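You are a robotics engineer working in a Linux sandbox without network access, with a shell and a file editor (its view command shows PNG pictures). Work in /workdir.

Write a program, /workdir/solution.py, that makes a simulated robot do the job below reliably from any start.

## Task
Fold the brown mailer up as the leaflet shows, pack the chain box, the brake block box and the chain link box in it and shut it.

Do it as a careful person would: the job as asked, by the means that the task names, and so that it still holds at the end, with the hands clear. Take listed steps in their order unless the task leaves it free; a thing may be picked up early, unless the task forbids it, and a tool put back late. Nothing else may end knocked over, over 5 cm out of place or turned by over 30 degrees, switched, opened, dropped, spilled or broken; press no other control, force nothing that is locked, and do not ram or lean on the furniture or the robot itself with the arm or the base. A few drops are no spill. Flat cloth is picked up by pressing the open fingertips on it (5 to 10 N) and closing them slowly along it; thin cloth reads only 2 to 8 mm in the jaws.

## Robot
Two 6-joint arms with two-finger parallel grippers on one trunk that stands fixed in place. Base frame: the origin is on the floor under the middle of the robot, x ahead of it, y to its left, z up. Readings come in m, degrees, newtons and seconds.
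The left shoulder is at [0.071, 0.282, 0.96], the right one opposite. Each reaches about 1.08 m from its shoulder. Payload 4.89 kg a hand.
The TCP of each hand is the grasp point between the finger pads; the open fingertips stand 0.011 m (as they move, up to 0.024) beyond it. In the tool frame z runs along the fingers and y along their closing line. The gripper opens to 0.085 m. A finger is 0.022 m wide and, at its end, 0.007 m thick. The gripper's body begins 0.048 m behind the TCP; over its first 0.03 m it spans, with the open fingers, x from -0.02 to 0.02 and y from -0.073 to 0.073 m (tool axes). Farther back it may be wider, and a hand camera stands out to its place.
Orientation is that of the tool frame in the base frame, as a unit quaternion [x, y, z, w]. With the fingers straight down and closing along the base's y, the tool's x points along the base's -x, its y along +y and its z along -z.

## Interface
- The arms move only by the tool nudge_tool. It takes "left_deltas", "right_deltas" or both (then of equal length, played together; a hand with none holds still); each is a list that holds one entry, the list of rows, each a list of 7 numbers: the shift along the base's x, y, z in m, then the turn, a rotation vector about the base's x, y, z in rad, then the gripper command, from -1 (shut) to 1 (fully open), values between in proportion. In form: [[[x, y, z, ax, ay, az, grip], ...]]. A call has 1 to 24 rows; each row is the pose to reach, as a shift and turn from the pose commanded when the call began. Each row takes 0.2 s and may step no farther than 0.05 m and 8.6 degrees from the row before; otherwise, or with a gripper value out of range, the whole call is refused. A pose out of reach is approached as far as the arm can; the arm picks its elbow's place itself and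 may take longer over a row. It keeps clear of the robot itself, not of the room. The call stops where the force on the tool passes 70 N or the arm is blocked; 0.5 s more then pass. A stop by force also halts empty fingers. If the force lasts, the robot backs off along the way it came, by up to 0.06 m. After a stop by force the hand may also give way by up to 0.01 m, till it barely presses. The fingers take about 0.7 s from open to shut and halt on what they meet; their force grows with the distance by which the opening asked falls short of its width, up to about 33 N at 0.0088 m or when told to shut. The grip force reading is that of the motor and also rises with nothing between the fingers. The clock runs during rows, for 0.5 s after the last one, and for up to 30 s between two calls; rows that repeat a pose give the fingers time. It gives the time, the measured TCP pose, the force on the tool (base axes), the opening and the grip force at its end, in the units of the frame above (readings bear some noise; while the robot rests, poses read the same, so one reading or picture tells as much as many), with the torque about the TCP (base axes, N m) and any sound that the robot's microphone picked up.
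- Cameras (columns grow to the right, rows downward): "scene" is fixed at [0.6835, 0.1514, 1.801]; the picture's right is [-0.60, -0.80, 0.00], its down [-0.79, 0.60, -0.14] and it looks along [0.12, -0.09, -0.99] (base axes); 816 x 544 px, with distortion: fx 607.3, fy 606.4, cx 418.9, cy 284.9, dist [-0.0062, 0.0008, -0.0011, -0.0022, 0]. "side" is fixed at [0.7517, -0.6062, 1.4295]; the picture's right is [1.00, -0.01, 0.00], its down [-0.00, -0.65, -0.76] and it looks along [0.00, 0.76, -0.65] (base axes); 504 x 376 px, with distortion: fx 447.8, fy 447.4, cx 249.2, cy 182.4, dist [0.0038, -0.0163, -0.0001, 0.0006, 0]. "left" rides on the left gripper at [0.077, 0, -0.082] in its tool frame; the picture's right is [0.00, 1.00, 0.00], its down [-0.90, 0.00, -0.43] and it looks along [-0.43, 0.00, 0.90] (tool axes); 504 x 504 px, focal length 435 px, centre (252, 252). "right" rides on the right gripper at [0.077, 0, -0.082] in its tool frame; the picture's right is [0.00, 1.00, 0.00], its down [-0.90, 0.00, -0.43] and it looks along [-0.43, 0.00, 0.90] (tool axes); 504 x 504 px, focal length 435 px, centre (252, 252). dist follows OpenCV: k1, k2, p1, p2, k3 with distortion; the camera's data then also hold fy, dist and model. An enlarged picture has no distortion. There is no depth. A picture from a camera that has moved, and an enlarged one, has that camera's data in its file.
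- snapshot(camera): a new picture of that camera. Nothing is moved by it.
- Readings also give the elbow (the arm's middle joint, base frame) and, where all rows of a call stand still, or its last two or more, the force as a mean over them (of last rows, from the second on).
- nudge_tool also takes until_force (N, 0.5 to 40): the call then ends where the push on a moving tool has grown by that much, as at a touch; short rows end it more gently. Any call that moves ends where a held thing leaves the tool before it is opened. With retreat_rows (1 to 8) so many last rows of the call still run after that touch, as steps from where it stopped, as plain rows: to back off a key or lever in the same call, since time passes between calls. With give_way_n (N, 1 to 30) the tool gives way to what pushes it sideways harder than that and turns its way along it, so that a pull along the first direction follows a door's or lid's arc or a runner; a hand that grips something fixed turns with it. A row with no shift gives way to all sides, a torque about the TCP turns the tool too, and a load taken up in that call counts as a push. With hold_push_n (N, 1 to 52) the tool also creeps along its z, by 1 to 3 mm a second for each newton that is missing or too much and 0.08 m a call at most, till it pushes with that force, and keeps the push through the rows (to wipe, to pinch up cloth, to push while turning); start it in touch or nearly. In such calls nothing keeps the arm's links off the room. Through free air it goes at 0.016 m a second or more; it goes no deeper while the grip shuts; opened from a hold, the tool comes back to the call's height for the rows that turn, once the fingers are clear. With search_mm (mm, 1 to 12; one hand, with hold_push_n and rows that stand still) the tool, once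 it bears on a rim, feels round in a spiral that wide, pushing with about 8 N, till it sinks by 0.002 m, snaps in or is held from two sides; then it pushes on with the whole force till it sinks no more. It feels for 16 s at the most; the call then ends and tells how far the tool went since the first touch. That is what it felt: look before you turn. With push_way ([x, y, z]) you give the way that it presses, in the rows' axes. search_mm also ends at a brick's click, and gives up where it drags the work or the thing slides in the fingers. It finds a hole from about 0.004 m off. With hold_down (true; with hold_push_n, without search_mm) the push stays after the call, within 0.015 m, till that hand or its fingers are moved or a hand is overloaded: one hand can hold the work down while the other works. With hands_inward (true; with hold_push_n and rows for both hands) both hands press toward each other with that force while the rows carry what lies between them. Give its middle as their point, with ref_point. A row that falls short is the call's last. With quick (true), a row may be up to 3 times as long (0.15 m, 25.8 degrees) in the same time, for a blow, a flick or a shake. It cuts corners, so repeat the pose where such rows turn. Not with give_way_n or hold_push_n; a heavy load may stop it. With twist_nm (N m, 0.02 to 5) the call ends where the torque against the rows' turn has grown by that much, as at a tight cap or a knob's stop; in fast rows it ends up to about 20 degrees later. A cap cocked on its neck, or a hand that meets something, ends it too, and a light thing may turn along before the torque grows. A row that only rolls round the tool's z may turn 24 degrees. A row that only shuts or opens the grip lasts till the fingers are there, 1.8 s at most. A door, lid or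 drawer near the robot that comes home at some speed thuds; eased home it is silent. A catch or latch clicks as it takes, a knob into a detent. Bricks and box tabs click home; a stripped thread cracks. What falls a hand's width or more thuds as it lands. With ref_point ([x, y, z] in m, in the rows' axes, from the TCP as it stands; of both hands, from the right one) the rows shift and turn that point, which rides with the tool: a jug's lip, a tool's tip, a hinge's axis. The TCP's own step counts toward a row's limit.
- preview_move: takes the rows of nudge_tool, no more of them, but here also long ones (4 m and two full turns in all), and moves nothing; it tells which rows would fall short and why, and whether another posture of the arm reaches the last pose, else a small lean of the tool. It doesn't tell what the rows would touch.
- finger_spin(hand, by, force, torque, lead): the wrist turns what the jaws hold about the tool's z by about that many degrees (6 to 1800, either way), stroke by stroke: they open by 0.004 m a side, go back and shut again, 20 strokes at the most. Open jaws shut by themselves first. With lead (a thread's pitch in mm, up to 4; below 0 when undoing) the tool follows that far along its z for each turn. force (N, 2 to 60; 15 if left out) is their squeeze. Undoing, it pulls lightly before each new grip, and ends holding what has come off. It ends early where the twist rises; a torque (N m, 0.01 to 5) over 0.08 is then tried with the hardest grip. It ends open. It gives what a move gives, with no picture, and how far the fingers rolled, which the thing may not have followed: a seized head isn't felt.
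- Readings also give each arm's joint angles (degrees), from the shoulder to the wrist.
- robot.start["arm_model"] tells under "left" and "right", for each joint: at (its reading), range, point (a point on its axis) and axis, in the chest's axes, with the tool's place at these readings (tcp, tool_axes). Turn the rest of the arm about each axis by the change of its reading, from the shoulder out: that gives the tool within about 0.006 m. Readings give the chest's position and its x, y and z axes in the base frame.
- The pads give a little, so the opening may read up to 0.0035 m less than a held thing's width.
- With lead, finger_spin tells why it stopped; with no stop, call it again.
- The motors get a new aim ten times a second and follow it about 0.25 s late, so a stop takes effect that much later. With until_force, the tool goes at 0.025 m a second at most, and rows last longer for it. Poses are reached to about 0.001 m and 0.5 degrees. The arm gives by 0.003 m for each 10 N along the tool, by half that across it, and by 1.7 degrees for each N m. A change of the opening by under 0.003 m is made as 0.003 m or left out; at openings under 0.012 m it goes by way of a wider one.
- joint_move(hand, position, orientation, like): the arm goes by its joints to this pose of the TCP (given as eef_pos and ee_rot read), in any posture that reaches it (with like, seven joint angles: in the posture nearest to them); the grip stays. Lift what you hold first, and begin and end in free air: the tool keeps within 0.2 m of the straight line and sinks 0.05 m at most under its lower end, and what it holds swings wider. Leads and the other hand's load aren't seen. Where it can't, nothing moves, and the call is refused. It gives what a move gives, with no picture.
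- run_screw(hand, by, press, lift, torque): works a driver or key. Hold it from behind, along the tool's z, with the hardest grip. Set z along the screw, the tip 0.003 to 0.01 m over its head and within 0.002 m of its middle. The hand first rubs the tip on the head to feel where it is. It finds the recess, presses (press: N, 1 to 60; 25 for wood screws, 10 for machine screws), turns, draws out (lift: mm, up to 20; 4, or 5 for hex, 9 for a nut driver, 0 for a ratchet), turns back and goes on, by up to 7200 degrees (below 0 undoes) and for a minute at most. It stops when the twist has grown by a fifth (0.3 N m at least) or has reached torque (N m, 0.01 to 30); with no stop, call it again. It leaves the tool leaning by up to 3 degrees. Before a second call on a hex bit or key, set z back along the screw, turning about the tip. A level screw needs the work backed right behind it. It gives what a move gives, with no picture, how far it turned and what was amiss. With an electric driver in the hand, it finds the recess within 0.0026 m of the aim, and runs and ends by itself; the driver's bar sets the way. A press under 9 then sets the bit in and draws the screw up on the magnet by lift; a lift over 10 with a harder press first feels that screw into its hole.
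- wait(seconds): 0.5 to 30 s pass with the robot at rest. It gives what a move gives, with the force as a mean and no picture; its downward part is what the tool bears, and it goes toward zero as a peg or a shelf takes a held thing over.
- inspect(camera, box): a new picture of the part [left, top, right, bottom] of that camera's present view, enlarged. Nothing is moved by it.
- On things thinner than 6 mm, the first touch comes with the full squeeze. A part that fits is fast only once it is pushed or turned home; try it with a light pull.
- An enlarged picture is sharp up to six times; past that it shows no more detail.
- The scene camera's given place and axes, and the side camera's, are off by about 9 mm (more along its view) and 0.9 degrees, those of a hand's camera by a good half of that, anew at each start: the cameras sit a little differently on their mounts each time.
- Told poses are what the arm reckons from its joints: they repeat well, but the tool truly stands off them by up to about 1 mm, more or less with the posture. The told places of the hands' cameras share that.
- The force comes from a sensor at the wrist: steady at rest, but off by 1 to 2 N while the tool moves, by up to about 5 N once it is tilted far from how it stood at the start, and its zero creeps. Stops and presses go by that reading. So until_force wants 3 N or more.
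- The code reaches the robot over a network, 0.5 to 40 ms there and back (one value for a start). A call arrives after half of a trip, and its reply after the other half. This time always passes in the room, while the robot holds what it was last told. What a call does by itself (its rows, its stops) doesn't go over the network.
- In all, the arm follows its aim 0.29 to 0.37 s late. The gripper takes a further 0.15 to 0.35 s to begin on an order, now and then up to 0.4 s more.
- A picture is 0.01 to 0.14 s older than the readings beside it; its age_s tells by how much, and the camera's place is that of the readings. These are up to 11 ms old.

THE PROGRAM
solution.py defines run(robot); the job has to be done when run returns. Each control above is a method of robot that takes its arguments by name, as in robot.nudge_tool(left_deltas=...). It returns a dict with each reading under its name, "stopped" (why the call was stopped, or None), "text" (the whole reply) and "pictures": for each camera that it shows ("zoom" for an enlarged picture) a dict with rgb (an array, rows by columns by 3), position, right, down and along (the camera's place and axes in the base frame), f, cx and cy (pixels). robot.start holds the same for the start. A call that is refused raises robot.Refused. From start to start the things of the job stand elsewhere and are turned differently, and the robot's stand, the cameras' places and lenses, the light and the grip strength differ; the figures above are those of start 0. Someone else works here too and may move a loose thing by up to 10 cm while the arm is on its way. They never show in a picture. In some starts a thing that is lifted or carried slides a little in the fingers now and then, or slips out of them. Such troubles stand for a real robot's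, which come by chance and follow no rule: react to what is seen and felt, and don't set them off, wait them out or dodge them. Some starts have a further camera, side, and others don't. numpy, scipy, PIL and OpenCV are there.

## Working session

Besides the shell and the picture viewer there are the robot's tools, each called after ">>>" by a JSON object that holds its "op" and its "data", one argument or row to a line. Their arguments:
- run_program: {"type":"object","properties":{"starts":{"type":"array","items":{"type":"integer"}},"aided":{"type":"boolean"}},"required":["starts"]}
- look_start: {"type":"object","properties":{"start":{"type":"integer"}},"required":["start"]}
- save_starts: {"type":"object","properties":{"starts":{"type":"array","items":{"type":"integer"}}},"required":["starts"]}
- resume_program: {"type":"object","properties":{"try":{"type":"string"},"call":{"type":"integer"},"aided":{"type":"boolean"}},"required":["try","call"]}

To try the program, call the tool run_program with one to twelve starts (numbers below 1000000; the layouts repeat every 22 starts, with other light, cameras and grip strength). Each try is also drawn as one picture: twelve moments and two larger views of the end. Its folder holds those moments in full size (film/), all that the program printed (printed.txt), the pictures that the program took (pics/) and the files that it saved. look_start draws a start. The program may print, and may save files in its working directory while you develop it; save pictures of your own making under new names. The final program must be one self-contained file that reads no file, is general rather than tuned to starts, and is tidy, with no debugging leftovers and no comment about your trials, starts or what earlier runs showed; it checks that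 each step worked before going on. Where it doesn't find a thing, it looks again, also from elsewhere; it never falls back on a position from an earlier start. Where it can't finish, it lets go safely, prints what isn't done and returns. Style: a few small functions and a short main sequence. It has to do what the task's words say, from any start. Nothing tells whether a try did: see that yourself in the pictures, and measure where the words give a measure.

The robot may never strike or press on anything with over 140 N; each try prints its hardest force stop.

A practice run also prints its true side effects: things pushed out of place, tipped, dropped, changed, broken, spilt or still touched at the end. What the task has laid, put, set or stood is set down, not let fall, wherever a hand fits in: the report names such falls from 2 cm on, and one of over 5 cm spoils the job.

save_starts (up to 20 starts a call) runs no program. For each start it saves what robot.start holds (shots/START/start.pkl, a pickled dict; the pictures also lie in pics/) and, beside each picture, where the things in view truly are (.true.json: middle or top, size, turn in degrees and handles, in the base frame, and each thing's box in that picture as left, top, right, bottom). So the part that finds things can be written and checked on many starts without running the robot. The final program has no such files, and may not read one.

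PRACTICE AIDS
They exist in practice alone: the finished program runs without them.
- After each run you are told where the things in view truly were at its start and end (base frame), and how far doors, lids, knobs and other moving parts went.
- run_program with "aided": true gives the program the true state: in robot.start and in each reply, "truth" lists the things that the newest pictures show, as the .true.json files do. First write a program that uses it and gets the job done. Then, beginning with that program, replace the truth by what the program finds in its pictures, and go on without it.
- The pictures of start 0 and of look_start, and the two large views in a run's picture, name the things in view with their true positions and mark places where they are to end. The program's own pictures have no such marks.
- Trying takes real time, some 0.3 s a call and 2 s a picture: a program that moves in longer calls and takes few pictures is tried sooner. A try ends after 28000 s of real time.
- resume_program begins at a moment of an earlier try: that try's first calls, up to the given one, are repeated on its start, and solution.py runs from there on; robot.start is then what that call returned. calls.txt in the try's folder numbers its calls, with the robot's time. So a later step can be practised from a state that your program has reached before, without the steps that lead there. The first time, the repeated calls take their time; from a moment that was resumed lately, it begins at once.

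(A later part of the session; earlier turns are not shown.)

```bash
cd /workdir && ls && ls runs | tail -15 && cmp solution.py tmp/final_d.py && wc solution.py && cat runs/095_start148/printed.txt runs/095_start149/printed.txt runs/095_start159/printed.txt
```

```text
G
L
M
__pycache__
drop.py
dry.py
dry2.py
dry3.py
dv.py
e1.py
ed.py
ends.py
ev.py
evcal.py
exp.py
fin.py
lib.py
lidtest.py
mk.sh
old_preset.py
ops.py
outl.py
pics
rect.py
res.py
runs
shots
solution.py
src
start0
t1.py
t2.py
t3.py
t4.py
t5.py
tmp
truth.py
094_start145
094_start146
094_start147
095_start148
095_start149
095_start150
095_start151
095_start152
095_start153
095_start154
095_start155
095_start156
095_start157
095_start158
095_start159
 1244  7244 56484 solution.py
Stopped: the right back ear does not stay folded. Not done: folding its ears in, locking its side walls, packing the three boxes, shutting the lid.
Stopped: the left wall is not between the fingers. Not done: packing the three boxes, shutting the lid.
Looking again: the chain box does not lie flat.
Looking again: the chain box does not lie flat.
Looking again: the chain box does not lie flat.
The mailer is folded, packed and shut.
```

```bash
cd /workdir && cat src/a_head.py src/d_rig.py
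```

```text
"""Fold the flat mailer, pack the three cartons in it and shut it.

Lengths are in mm and angles in degrees. The steps work in the mailer's frame:
its origin is on the table under the middle of the mailer's floor, X runs
toward the lid, Y to the left and Z up.
"""
import contextlib
import itertools
import re

import cv2
import numpy as np
from scipy.optimize import least_squares
from scipy.spatial import cKDTree
from scipy.spatial.transform import Rotation as Rot

TABLE = 740.0
HANDS = ('left', 'right')
SIDE = {'left': 1, 'right': -1}
OTHER = {'left': 'right', 'right': 'left'}
EX, EY, EZ = np.eye(3)


class Failed(Exception):
    """A step did not work."""


class Lost(Failed):
    """A carton is not in sight, or no longer in the fingers."""


def need(condition, complaint, trouble=Failed):
    if not condition:
        raise trouble(complaint)


# ---------------------------------------------------------------- geometry

def vec(*values):
    return np.array(values, float)


def unit(v):
    return np.asarray(v, float) / np.linalg.norm(v, axis=-1, keepdims=True)


def sin(angle):
    return np.sin(np.radians(angle))


def cos(angle):
    return np.cos(np.radians(angle))


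def turn(axis, angle):
    return Rot.from_rotvec(unit(axis) * np.radians(angle))


def place(pose, points):
    """Base coordinates of points given in a frame (x, y, yaw) on the table."""
    x, y, yaw = pose
    return np.asarray(points) @ turn(EZ, yaw).as_matrix().T + (x, y, TABLE)


def unplace(pose, points):
    x, y, yaw = pose
    return (points - vec(x, y, TABLE)) @ turn(EZ, yaw).as_matrix()


def rectangle(x0, x1, y0, y1):
    return np.array([(x0, y0), (x1, y0), (x1, y1), (x0, y1)], float)


def rim(outline, z, step):
    """Points round a convex outline at height z, and their outward normals."""
    points, normals = [], []
    for a, b in zip(outline, np.roll(outline, -1, 0)):
        normal = unit((b[1] - a[1], a[0] - b[0], 0))
        normal *= np.sign(normal[:2] @ (a - outline.mean(0)))
        count = round(np.linalg.norm(b - a) / step)
        points += [(*(a + (b - a) * (i + .5) / count), z) for i in range(count)]
        normals += [normal] * count
    return np.array(points), np.array(normals)


def within(outline, points, margin=0.0):
    """Which points lie in a convex outline that is grown by the margin."""
    normals = unit((np.roll(outline, -1, 0) - outline)[:, ::-1] * (1, -1))
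    normals *= np.sign(normals[0] @ (outline[0] - outline.mean(0)))
    return (points[..., :2] @ normals.T < (outline * normals).sum(1) + margin).all(-1)


# ---------------------------------------------------------------- the robot

def aim(fingers, camera_side):
    """Tool orientation from the way the fingers point and the side the camera is on."""
    z = unit(fingers)
    y = unit(np.cross(z, camera_side))
    return Rot.from_matrix(np.column_stack([np.cross(y, z), y, z]))


DOWN = aim(-EZ, -EX)
ARM_AXIS = {hand: vec(60, s * 420) for hand, s in SIDE.items()}  # the uprights about which the arms swing
RIGHT_REACH = vec(780, -130), 360  # middle and half width of the part of the table that the right arm serves


def leaning(hand, across, ahead=0):
    """Fingers down, tilted toward the other hand and away from the robot."""
    return turn(EY, -ahead) * turn(EX, -SIDE[hand] * across) * DOWN


def outreach(hand, point):
    """The outward lean that a hand needs where the point lies at the end of its arm's reach."""
    outward = vec(*point[:2] - ARM_AXIS[hand], 0)
    return turn(np.cross(outward, EZ), np.clip((np.linalg.norm(outward) - 905) / 4.5, 0, 35))


def finger_length(gap):
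    """How far the fingertips stand beyond the TCP."""
    return np.interp(gap, (0, 15, 25, 40, 55, 70, 85), (24, 24.2, 24, 22.7, 20.4, 16.7, 11))


def at(tip=None, rot=None, gap=None):
    """A waypoint for the fingertips in the mailer's frame; what is left out stays as it is."""
    return None if tip is None else np.array(tip, float), rot, gap


def jaws(gap, rows=3):
    """Waypoints that set the opening and give the fingers time."""
    return [at(gap=gap)] * rows


class Rig:
    """The robot, with what it knows of its cameras and of the mailer."""

    def __init__(self, robot):
        self.robot, self.reply = robot, robot.start
        self.pose, self.folds = np.zeros(3), {}
        self.loose = {'front wall', 'back wall', 'lid', 'tuck flap'}
        self.errors = {camera: np.zeros(6) for camera in robot.start['pictures']}
        self.tcp, self.rot = {}, {}
        self.gap = {hand: min(85, self.opening(hand)) for hand in HANDS}
        self.clicks, self.loaded, self.bearing = 0, False, set()
        for hand in HANDS:
            self.sync(hand)

    @property
    def frame(self):
        return turn(EZ, self.pose[2])

    def opening(self, hand):
        return 1000 * self.reply[f'{hand}_opening']

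    def force(self, hand):
        return self.frame.inv().apply(self.reply[f'{hand}_ft_force'])

    def sync(self, hand):
        """Work out the commanded pose from the readings, allowing for the arm's give."""
        force = np.array(self.reply[f'{hand}_ft_force'])
        rot = self.rot[hand] = Rot.from_quat(self.reply[f'{hand}_ee_rot'])
        give = rot.apply(rot.inv().apply(force) * (.29, .29, .5)) * (np.linalg.norm(force) > 4)
        self.tcp[hand] = 1000 * np.array(self.reply[f'{hand}_eef_pos']) - give

    def aimed(self, hand):
        """The waypoint that the hand was last sent to."""
        tip = self.tcp[hand] + self.rot[hand].apply(EZ * finger_length(self.gap[hand]))
        return unplace(self.pose, tip), self.frame.inv() * self.rot[hand], self.gap[hand]

    def tip(self, hand):
        """Where the fingertips are measured to be."""
        fingers = Rot.from_quat(self.reply[f'{hand}_ee_rot']).apply(EZ * finger_length(self.opening(hand)))
        return unplace(self.pose, 1000 * np.array(self.reply[f'{hand}_eef_pos']) + fingers)

    def rows(self, paths, speed, spin):
        """Cut the hands' paths into rows of (TCP, orientation, opening) in the base frame."""
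        rows, here = [], {hand: self.aimed(hand) for hand in paths}
        for goals in itertools.zip_longest(*paths.values(), fillvalue=at()):
            there = {hand: [old if new is None else new for old, new in zip(here[hand], goal)]
                     for hand, goal in zip(paths, goals)}
            swing = {hand: (there[hand][1] * here[hand][1].inv()).as_rotvec() for hand in paths}
            seconds = max(max(np.linalg.norm(there[hand][0] - here[hand][0]) / speed,
                              np.degrees(np.linalg.norm(swing[hand])) / spin) for hand in paths)
            count = max(1, int(np.ceil(seconds / .2 - 1e-6)))
            for t in np.arange(1, count + 1) / count:
                row = {}
                for hand in paths:
                    tip, gap = (here[hand][i] + t * (there[hand][i] - here[hand][i]) for i in (0, 2))
                    rot = self.frame * Rot.from_rotvec(t * swing[hand]) * here[hand][1]
                    row[hand] = place(self.pose, tip) - rot.apply(EZ * finger_length(gap)), rot, gap
                rows.append(row)
            here = there
        return rows

    def send(self, rows, options):
        deltas = {f'{hand}_deltas': [[
            [*((tcp - self.tcp[hand]) / 1000).tolist(), *(rot * self.rot[hand].inv()).as_rotvec().tolist(),
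             float(np.clip(gap / 42.5 - 1, -1, 1))] for tcp, rot, gap in (row[hand] for row in rows)]]
            for hand in rows[0]}
        self.reply = self.robot.nudge_tool(**deltas, **options)
        self.clicks += sum(line.count('click') for line in re.findall('heard:.*', self.reply['text']))
        for hand, last in rows[-1].items():
            self.tcp[hand], self.rot[hand], self.gap[hand] = last

    def check_load(self):
        """Fingers that have reached the opening they were sent to hold no carton."""
        if self.loaded:
            self.loaded = self.opening('right') > self.gap['right'] + 1.5
            need(self.loaded, 'the carton is not in the fingers', Lost)

    def move(self, paths, speed=150, spin=40, **options):
        """Move hands through their waypoints. False tells that an awaited touch ended the move."""
        for hand in self.bearing & set(paths):
            self.sync(hand)
        self.bearing = self.bearing | set(paths) if 'hold_down' in options else self.bearing - set(paths)
        rows, restarts = self.rows(paths, speed, spin), 0
        while rows:
            self.send(rows[:24], options)
            text, done = self.reply['text'], 24
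            halted = self.reply['stopped'] or ('out of reach' if 'out of reach' in text else None)
            for hand in paths if halted else ():
                self.sync(hand)
            self.check_load()
            if halted:
                if 'as much as was asked' in text:
                    return False
                need('held thing' in text and restarts < 6, f'the arm stopped: {halted}')
                done, restarts = int(re.search(r'in row (\d+)', text)[1]) - 1, restarts + 1
            rows = rows[done:]
        for hand in paths:
            off = np.linalg.norm(self.tip(hand) - self.aimed(hand)[0])
            if 'hold_push_n' in options or off > 2.2 and np.linalg.norm(self.force(hand)) < 4:
                self.sync(hand)
        return True

    def go(self, hand, *path, **options):
        return self.move({hand: path}, **options)

    def shift(self, hand, by, **options):
        return self.go(hand, at(self.aimed(hand)[0] + by), **options)

    def press(self, hand, force, rows=5, gap=None, **options):
        self.go(hand, *jaws(gap, rows), hold_push_n=force, push_way=[0, 0, -1], **options)

    def wait(self, seconds):
        self.reply = self.robot.wait(seconds=seconds)

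    def snapshot(self, camera):
        data = self.robot.snapshot(camera=camera)['pictures'][camera]
        return View(camera, data, self.errors[camera], self.gap.get(camera))

    def close_up(self, camera, middle, radius):
        """An enlarged view from a fixed camera of the surroundings of a base point."""
        whole = View(camera, self.robot.start['pictures'][camera], self.errors[camera])
        size = whole.data['f'] * radius / np.linalg.norm(middle - whole.stand()[0])
        box = np.clip(whole.project(middle) + vec(-size, size)[:, None], 0, whole.shade.shape[::-1])
        reply = self.robot.inspect(camera=camera, box=box.astype(int).ravel().tolist())
        return View(camera, reply['pictures']['zoom'], self.errors[camera])


def viewpoint(target, rot, distance):
    """The waypoint at which a hand's camera sees the target, above the shut fingers, from this far."""
    camera, sight = vec(77, 0, -82), vec(-.24, 0, .97)
    return at(target + rot.apply(EZ * finger_length(0) - camera - sight * distance), rot, 0)


def lookout(hand, bearing):
    """A hand's resting place in front of the mailer, from where its camera sees all of it."""
    s = SIDE[hand]
    return viewpoint(vec(10, s * 30, 40), turn(EZ, -s * bearing) * leaning(hand, 0, 20), 430)
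```

```bash
cd /workdir && cat src/e_steps.py
```

```text
# ------------------------------------------------------- looking and holding

def park(rig, hands):
    """Take the hands out of the overhead camera's view of the table."""
    rig.move({hand: [at(unplace(rig.pose, vec(450, 50 + SIDE[hand] * 480, TABLE + 300)), rig.frame.inv() * DOWN, 0)]
              for hand in hands}, speed=220)


def survey(rig):
    """Find the blank, and calibrate the cameras on it."""
    park(rig, HANDS)
    fixed = sorted(set(rig.errors) - set(HANDS))
    for camera in (fixed * 3)[:3]:
        pose, score = find_blank(rig.snapshot(camera))
        if score < .45:
            continue
        views = [rig.close_up('scene', place(pose, EX * 80), 300)]
        rig.pose = np.clip(pose, (650, 170, 0), (765, 300, 0))  # keeps the viewpoints within reach
        for hand, stations in (('left', ((20, 130, 0, 0), (20, -130, 0, 0), (60, 0, 60, -14), (40, 0, -90, 5))),
                               ('right', ((40, 0, 70, 28), (20, -130, 0, 15)))):
            for x, y, yaw, ahead in stations:
                rig.go(hand, viewpoint(vec(x, y, 0), turn(EZ, yaw) * leaning(hand, 0, ahead), 380), at(), speed=220)
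                views.append(rig.snapshot(hand))
            park(rig, [hand])
        with contextlib.suppress(Failed):
            rig.pose = calibrate(views, pose)
            return
    raise Failed('the flat mailer is not found')


def look(rig, hand, expected=()):
    """Update the mailer's pose and folds from a free hand's camera and the overhead one."""
    rig.folds.update(expected)
    loose = [name for name in rig.folds if name in expected or name in rig.loose]
    for bearing, span, unsure, least in ((40, 25, expected, .23), (25, 50, loose, .2), (50, 110, loose, .14)):
        rig.go(hand, lookout(hand, bearing), at())
        views = [rig.snapshot(hand), rig.close_up('scene', place(rig.pose, (20, 0, 40)), 205 + span)]
        pose, folds = fit_mailer(views, rig.pose, rig.folds, loose, unsure, span)
        if clarity(views, pose, folds) > least:
            rig.pose, rig.folds = pose, folds
            return
    raise Failed('the mailer cannot be made out')


def pin(rig, hand, x, y, rot, force=30):
    """Hold the floor down with the shut fingers."""
    rig.go(hand, at((x, y, 45), rot, 0), at((x, y, 13)))
    rig.press(hand, force, 7, hold_down=True)
    eased = rig.aimed(hand)[0] + rig.force(hand) * (.3, .3, 0)
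    rig.go(hand, *[at(eased)] * 3, hold_push_n=force, push_way=[0, 0, -1], hold_down=True)
    need(rig.force(hand)[2] > force / 2, 'the fingers do not bear on the floor of the mailer')


def pinches(rig, hand, layers):
    """Shut the fingers, and tell whether so many layers of card are between them."""
    rig.go(hand, *jaws(0, 4))
    return abs(rig.opening(hand) - layers * CARD - 1) < 2.6


def grip_wall(rig, hand):
    """Shut the fingers on the side wall that they straddle, and hold the box down by it."""
    need(pinches(rig, hand, 3), f'the {hand} wall is not between the fingers')
    rig.press(hand, 14, hold_down=True)


def clamp(rig, hand):
    """Hold the box by the finished side wall on this hand's side."""
    s = SIDE[hand]
    rig.go(hand, at((-70, s * 130, 120), leaning(hand, 0, 35), 30), at((-60, s * 90, 100)), at((-25, s * 90, 50)))
    grip_wall(rig, hand)


def slide_to_height(rig, hand, z):
    """Move the fingers up or down the side wall that they straddle."""
    tip = rig.tip(hand)
    rig.go(hand, at(tip), *jaws(20, 2), at((0, tip[1], z)))


def unclamp(rig, hand):
    tip = rig.tip(hand)
    rig.go(hand, at(tip), *jaws(24, 2), at(tip + (-35, 0, 55)), at(tip + (-45, SIDE[hand] * 50, 75)))


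def slide_blank(rig, goal, edge):
    """Hold the blank between fingertips in two opposite notches and slide it, first sideways to clear the cartons."""
    def notches(poses, play, height):
        def notch(hand, pose):
            tip = place(pose, (diagonal * SIDE[hand] * (68.5 + play), SIDE[hand] * (148 + play), height[hand]))
            return at(unplace(rig.pose, tip), rig.frame.inv() * outreach(hand, tip) * turn(EZ, pose[2]) * DOWN, 0)
        return {hand: [notch(hand, pose) for pose in poses] for hand in HANDS}

    diagonal = -1 if rig.pose[2] < -3 and place(rig.pose, (-80, -160, 0))[0] < edge + 15 else 1
    for z in (70, 6):
        rig.move(notches([rig.pose], 12, dict.fromkeys(HANDS, z)))
    push = {'hold_push_n': 4, 'push_way': [0, 0, -1]}
    rig.move(dict.fromkeys(HANDS, jaws(0, 5)), **push)
    on_table = {hand: rig.aimed(hand)[0][2] for hand in HANDS}
    aside = vec(rig.pose[0], max(rig.pose[1], goal[1]), rig.pose[2])
    rig.move(notches([rig.pose, *np.linspace(aside, goal, 9)], 1, on_table), speed=50, spin=15, **push)
    rig.pose = goal.copy()
    for z in (6, 80):
        rig.move(notches([goal], 8, dict.fromkeys(HANDS, z)))
    rig.move({hand: [at((-40, s * 220, 150))] for hand, s in SIDE.items()})


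def workplace(rig, edge):
    """The pose in which the blank is folded: its front wall over the table's edge, and clear of the cartons' board."""
    goal = vec(edge + 76, 215, 0)
    for name in CARTONS:
        x, y, _ = place(search_carton(rig, name), rim(rectangle(-85, 85, -50, 50), 0, 10)[0]).T
        goal[1] = max(goal[1], *y + np.interp(x - goal[0], (25, 80, 160), (277, 268, 175)))
    return goal


def place_blank(rig):
    park(rig, HANDS)
    edge = find_table_edge(rig.snapshot('scene'), rig.pose[1])
    goal = workplace(rig, edge)
    for _ in range(5):
        if (abs(goal - rig.pose) < (6, 8, 3)).all():
            return
        slide_blank(rig, goal, edge)
        look(rig, 'left')
    raise Failed('the blank does not slide to the edge of the table')


# ------------------------------------------------------------------ folding

def fold(rig, hand, panel, rest, step, *details, slack=None):
    """Repeat a folding step until the pictures show the panel resting near this angle."""
    for _ in range(3):
        step(rig, hand, *details)
        look(rig, hand, {panel: rest})
        if rig.folds[panel] * np.sign(rest) > abs(rest) - (slack or 8 + abs(rest) / 8):
            return
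    raise Failed(f'the {panel} does not stay folded')


def raise_back_wall(rig, hand):
    """Tip the blank over the table's edge, get a finger under the tuck flap and swing it over."""
    def under_flap(angle):
        slip = np.interp(angle, (0, 45, 90, 130), (25, 22, 12, 0))
        return at((56.5 + 197 * cos(angle) + 13 * sin(min(angle, 90)), 59, 1.5 + 197 * sin(angle) - slip))

    place_blank(rig)
    other, scoop = OTHER[hand], turn(EZ, 13) * leaning(hand, 62) * turn(EZ, -30)
    rig.move({hand: [at((100, 150, 120), DOWN, 0), at((250, 125, 50), scoop), at((250, 115, 26))],
              other: [at((-124, -60, 120), leaning(other, 25, 10), 0), at((-124, -30, 60)), at((-124, -30, 12))]})
    rig.go(other, at((-124, -30, -7)), speed=20)
    rig.go(hand, at((250, 59, 26)), speed=80)
    rig.move({hand: [at((252, 59, 18))], other: [at((-124, -30, 15))]}, speed=20)
    slanted = aim((1, .35, -1.1), -EX)
    rig.go(other, at((-60, -10, 60), slanted))
    pin(rig, other, -31, 0, slanted)
    rig.go(hand, *map(under_flap, (*range(20, 131, 10), 134)))
    rig.go(hand, *map(under_flap, range(130, 45, -10)))
    rig.shift(hand, EY * 160)
    rig.go(hand, at((0, 230, 200)))
    rig.go(other, at((-31, 0, 30)), at((-20, -10, 50)), at((20, -20, 50), leaning(other, 35, 5)))


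def raise_front_wall(rig, hand):
    def outside(angle, radius=55):
        rot = leaning(hand, 0, np.interp(angle, (40, 100), (35, 0)))
        face = vec(-56.5, 45, 1.5) + turn(EY, angle).apply((-radius, 0, -1.5))
        return at(face + rot.apply(EX * 11), rot, 0)

    rig.go(hand, at((-160, 45, 60)), outside(10, 82), outside(-9, 82), outside(-10, 70))
    rig.go(hand, *[outside(angle, np.interp(angle, (0, 40), (64, 55))) for angle in range(1, 142, 10)])
    rig.wait(10)
    rig.go(hand, *map(outside, (120, 100, 80, 65)), outside(60, 95))


def fold_ear(rig, hand, end):
    """Sweep an ear in past square; end is -1 for the front one and 1 for the back one."""
    s = SIDE[hand]

    def sweep(x, y, swivel=0, z=18):
        return at((end * x, s * y, z), turn(EZ, s * end * swivel) * leaning(hand, 56), 0)

    rig.go(hand, sweep(40, 200, 0, 130), sweep(95, 185, 0, 40), sweep(95, 126))
    rig.go(hand, sweep(62, 126), sweep(42, 120), sweep(28, 106, 10), sweep(22, 88, 15), sweep(22, 70, 18),
           sweep(28, 55, 18), sweep(39.5 + 1.5 * end, 46, 18), speed=80)
    rig.wait(1.5)
    rig.go(hand, sweep(28, 55, 18), sweep(22, 70, 18), sweep(24, 120, 10), sweep(30, 185, 0, 40), sweep(0, 200, 0, 130))


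def crease_inner_wall(rig, hand):
    """Lift the inner wall by friction on its edge, and push it over so that it stays upright."""
    s, first = SIDE[hand], max(0, rig.folds.get(f'{hand} inner wall', 0))
    inward, flap, y = -s * EY, vec(0, s * 71, -1.5), s * (189 + 69 * cos(first))
    rig.go(hand, at((0, y, 90), aim(-EZ, inward), 0), at((0, y, 5)))
    rig.go(hand, at((0, y, -4)), until_force=3, speed=10)
    rig.go(hand, at((0, y - s * 2, rig.tip(hand)[2] + .4)))
    rig.go(hand, *[at()] * 7, hold_push_n=5, push_way=rig.frame.apply(inward).tolist())
    crease = rig.aimed(hand)[0] - turn(s * EX, first).apply(flap)

    def on_edge(angle):
        return at(crease + turn(s * EX, first + angle).apply(flap + inward * 2.5 * min(1, angle / 6)))

    def on_face(angle, radius=52):
        return at(vec(0, s * 185, 3) + turn(s * EX, angle).apply((0, s * radius, -1.5)))

    rig.go(hand, *map(on_edge, (1.5, 3, 5, 8, 12, 16, *np.arange(20, 77 - first, 5.6))))
    rig.go(hand, on_face(86, 62), on_face(95, 54), *map(on_face, np.linspace(105, 160, 6)), speed=60)
    rig.wait(8)
    rig.go(hand, on_face(130), on_face(100), on_face(70, 55), on_face(60, 100), on_face(70, 140))


def hold_back_wall(rig):
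    """Pull the back wall upright by its left ear, and hold the box down by that ear."""
    def on_ear(angle, back=0, gap=0):
        tilt, rot = turn(EY, 90 - angle), leaning('left', 0, 16)
        return at(vec(56.5, 0, 1.5) + tilt.apply(vec(-24, 90, 9) - rot.apply(EZ * back)), tilt * rot, gap)

    angle = rig.folds['back wall']
    rig.go('left', at((20, 200, 130), DOWN), on_ear(angle, 85, 30), on_ear(angle, 30, 30), *jaws(12, 2),
           on_ear(angle, 0, 12))
    need(pinches(rig, 'left', 1), 'the ear is not between the fingers')
    rig.go('left', *[on_ear(a, -1) for a in np.linspace(angle, 92, 5)])
    rig.press('left', 25, 7, hold_down=True)
    look(rig, 'right', {'back wall': 90})
    need(rig.folds['back wall'] > 80, 'the back wall is not upright')


def right_front_wall(rig):
    """Push the front wall upright."""
    rig.go('right', at((-110, -120, 110), leaning('right', 20), 0), at((-110, -65, 55)), at((-70, -65, 55)))
    rig.go('right', at((-110, -65, 55)))


def raise_outer_wall(rig, hand):
    """Pinch the upright inner wall and lift the outer wall by it."""
    s = SIDE[hand]

    def pinch(angle, gap=0, back=0):
        across = 10 - .6 * angle
        crease = vec(-15, s * (93.3 + 80 * cos(angle)), 1.5 + 80 * sin(angle))
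        return at(crease + turn(EX, -s * across).apply(EZ * (45 + back)), leaning(hand, across, 13), gap)

    rig.go(hand, pinch(0, 40, 60), pinch(0, 40))
    need(pinches(rig, hand, 1), f'the {hand} inner wall is not between the fingers')
    rig.go(hand, *map(pinch, (5, 10, 20, 30, 40, 50)), speed=40)
    rig.wait(3)
    need(rig.opening(hand) > 1.5 and abs(rig.force(hand)[1]) < 15, f'the {hand} outer wall does not come up')
    rig.go(hand, pinch(40), pinch(30))
    rig.go(hand, *jaws(30, 2), pinch(30, 30, 50))
    rig.folds.update({f'{hand} outer wall': 29, f'{hand} inner wall': 72})
    look(rig, hand)


def roll_side(rig, hand):
    """Push the outer wall upright with one finger, then squeeze the inner wall down over the ears."""
    s = SIDE[hand]

    def outer_finger(y, z, across, gap):
        rot = leaning(hand, across, 10)
        return at(vec(-8, s * y, z) - rot.apply(EY * s * gap / 2), rot, gap)

    rig.clicks = 0
    rig.go(hand, outer_finger(240, 120, 20, 58), outer_finger(225, 35, 55, 70), outer_finger(160, 28, 55, 70))
    rig.go(hand, outer_finger(140, 45, 55, 70), outer_finger(118, 57, 52, 66), outer_finger(96, 58, 45, 58), speed=100)
    rig.go(hand, outer_finger(96, 56, 30, 58), outer_finger(96, 53, 15, 56), outer_finger(96, 50, 0, 50))
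    for gap in (35, 22, 14, 10, 6):
        rig.go(hand, outer_finger(min(95.5, 90 + gap / 2), 46, 0, gap), at(), speed=40)
    rot = leaning(hand, 0, 15)
    rig.go(hand, *jaws(15, 2), at((-5, s * 89, 46), rot), at((0, s * 88.5, 14)), speed=60)
    rig.go(hand, at((0, s * 90, 13), rot, 0), *jaws(0))


def prop_front_wall(rig):
    """Let the ear go and keep the front wall upright, so that its ear is out of the wall top's way."""
    tip = rig.tip('left')
    rig.go('left', at(tip + EZ * 2), *jaws(14, 2), at(tip + (-20, 0, 82)), at((-90, 60, 90)),
           *[at((x, 60, 55)) for x in (-88, -78, -72, -68, -65)], speed=240)


def lock_side(rig, hand):
    """Press the wall's top down with the palm till its tabs click into the floor's slots."""
    for force in (38, 50):
        rig.press(hand, force)
    rig.press(hand, 45, 8, gap=20)
    for _ in range(3):
        if rig.clicks < 2:
            rig.press(hand, 52, 8, gap=0)
            rig.press(hand, 52, 8, gap=20)
    need(rig.clicks >= 2, f'the tabs of the {hand} wall do not click home')
    slide_to_height(rig, hand, 46)
    rig.folds.update({name: 90 for name in PANELS if re.search('wall|ear', name) and OTHER[hand] not in name})
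    rig.loose -= {'front wall', 'back wall'}


def seat_side(rig, hand):
    """Press the first wall's top once more: it only lies flat now that the front wall stands square."""
    slide_to_height(rig, hand, 14)
    rig.press(hand, 45, 8)
    slide_to_height(rig, hand, 46)


# ------------------------------------------------------------------ the lid

LID_CREASE = vec(57.5, 0, 74.6)
LID = 108.4


def upward(angle):
    """The direction that is tilted from straight up toward the front by this angle."""
    return vec(-sin(angle), 0, cos(angle))


def lean_lid_back(rig, hand):
    """Bend the lid back, so that its wings clear the side walls; the push is nearly in line with the holding hand."""
    s = SIDE[hand]
    arc = [at(LID_CREASE + 145 * upward(angle) - (8, s * 30, 0)) for angle in (10, 0, -10, -20, -30)]
    beside = at((0, s * 60, 240), aim((.55, -s * .65, -.55), -EX), 0)
    rig.go(hand, beside, *arc, speed=80)
    rig.wait(4)
    rig.go(hand, *arc[::-1], beside)


def crease_tuck_flap(rig, hand):
    """Slide the open fingers onto the flap from the side, pinch it and turn it in past square."""
    s, first = SIDE[hand], (rig.folds['lid'], rig.folds.get('tuck flap', 0))

    def pinch(lid, flap, y=30, gap=0):
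        along = upward(lid + flap)
        return at(LID_CREASE + LID * upward(lid) + 36 * along + EY * s * y, aim(-along - .7 * s * EY, s * EY), gap)

    rig.go(hand, at((0, s * 130, 260)), pinch(*first, 125, 50), pinch(*first, gap=50))
    need(pinches(rig, hand, 1), 'the tuck flap is not between the fingers')
    rig.go(hand, *[pinch(*angles) for angles in np.linspace(first, (-38, 108), 11)])
    rig.wait(6)
    rig.go(hand, pinch(-30, 85), pinch(-22, 65))
    rig.go(hand, *jaws(40, 2), pinch(-22, 65, 125, 40))


def crease_wing(rig, hand):
    """Sweep one of the lid's wings in past square."""
    s, tilt = SIDE[hand], turn(EY, 4 - rig.folds['lid'])

    def sweep(out, y, swivel=0, up=40):
        return at(LID_CREASE + tilt.apply((-out, s * y, up)), tilt * turn(EZ, s * swivel) * leaning(hand, 62), 0)

    rig.go(hand, sweep(40, 200, 0, 70), sweep(-35, 185), sweep(-35, 129))
    rig.go(hand, sweep(-10, 129), sweep(5, 126), sweep(19, 118), sweep(31, 103, 10), sweep(35, 82, 15),
           sweep(35, 63, 18), sweep(28, 48, 18), sweep(16, 39, 18), speed=80)
    rig.wait(1.5)
    rig.go(hand, sweep(28, 48, 18), sweep(35, 63, 18), sweep(33, 114, 10), sweep(40, 200, 0, 70))


def shut_lid(rig, hand):
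    """Straddle the fold between lid and tuck flap, steer the flap in and press the lid home."""
    s, other = SIDE[hand], OTHER[hand]
    crease = LID_CREASE + EY * s * 15

    def straddle(lid, flap, slack=0, above=0, lever=43):
        ahead = np.clip(lid + flap - 146, 0, 25)
        across, off_lid = upward(ahead - 90), upward(lid - 90)
        front = (LID * upward(lid) + lever * upward(lid + flap)
                 + upward(lid + flap - 90) * (1.5 + above + 7 * max(0, cos(lid + flap))))
        gap = min(85, (1.5 - front @ off_lid) / (across @ off_lid) + slack)
        return at(crease + front + across * gap / 2, aim(-upward(ahead), s * EY), gap)

    def on_lid(lid, ahead):
        rear = 66 * upward(lid) + 1.5 * upward(lid - 90)
        return at(crease + rear - upward(ahead - 90) * 42.5, aim(-upward(ahead), s * EY), 85)

    lid, flap = rig.folds['lid'], rig.folds['tuck flap']
    clear = at((-110, -s * 70, 70), aim((.55, s * .65, -.55), -EX), 0)
    rig.go(other, clear, at((-80, -s * 20, 36)), at((-68, -s * 20, 36)))  # keeps the box from sliding
    if lid < 60:
        rig.go(hand, at((20, s * 150, 270)), straddle(lid, flap, 50, 35), straddle(lid, flap, 50, 4))
        rig.go(hand, straddle(lid - 2, 72, 50), straddle(lid, 85, 50), straddle(max(lid, -8), 100, 40),
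               straddle(max(lid, 5), 112, 25), straddle(max(lid, 8), 112), speed=25)
        rig.go(hand, *[straddle(max(lid, angle), 115) for angle in (20, 30, 40, 50, 57)], straddle(64, 113),
               straddle(72, 105, lever=30), speed=25)
    else:
        rig.go(hand, on_lid(64, 25))
    rig.go(hand, on_lid(74, 18), on_lid(80, 10), on_lid(86, 4), on_lid(92, 0), speed=15)
    rig.shift(hand, EZ * (LID_CREASE[2] - rig.tip(hand)[2]))  # makes up for the arm's give
    rig.wait(3)
    rig.shift(hand, EZ * 60)
    rig.go(other, clear, lookout(other, 40))
    rig.folds['tuck flap'] = 90
```

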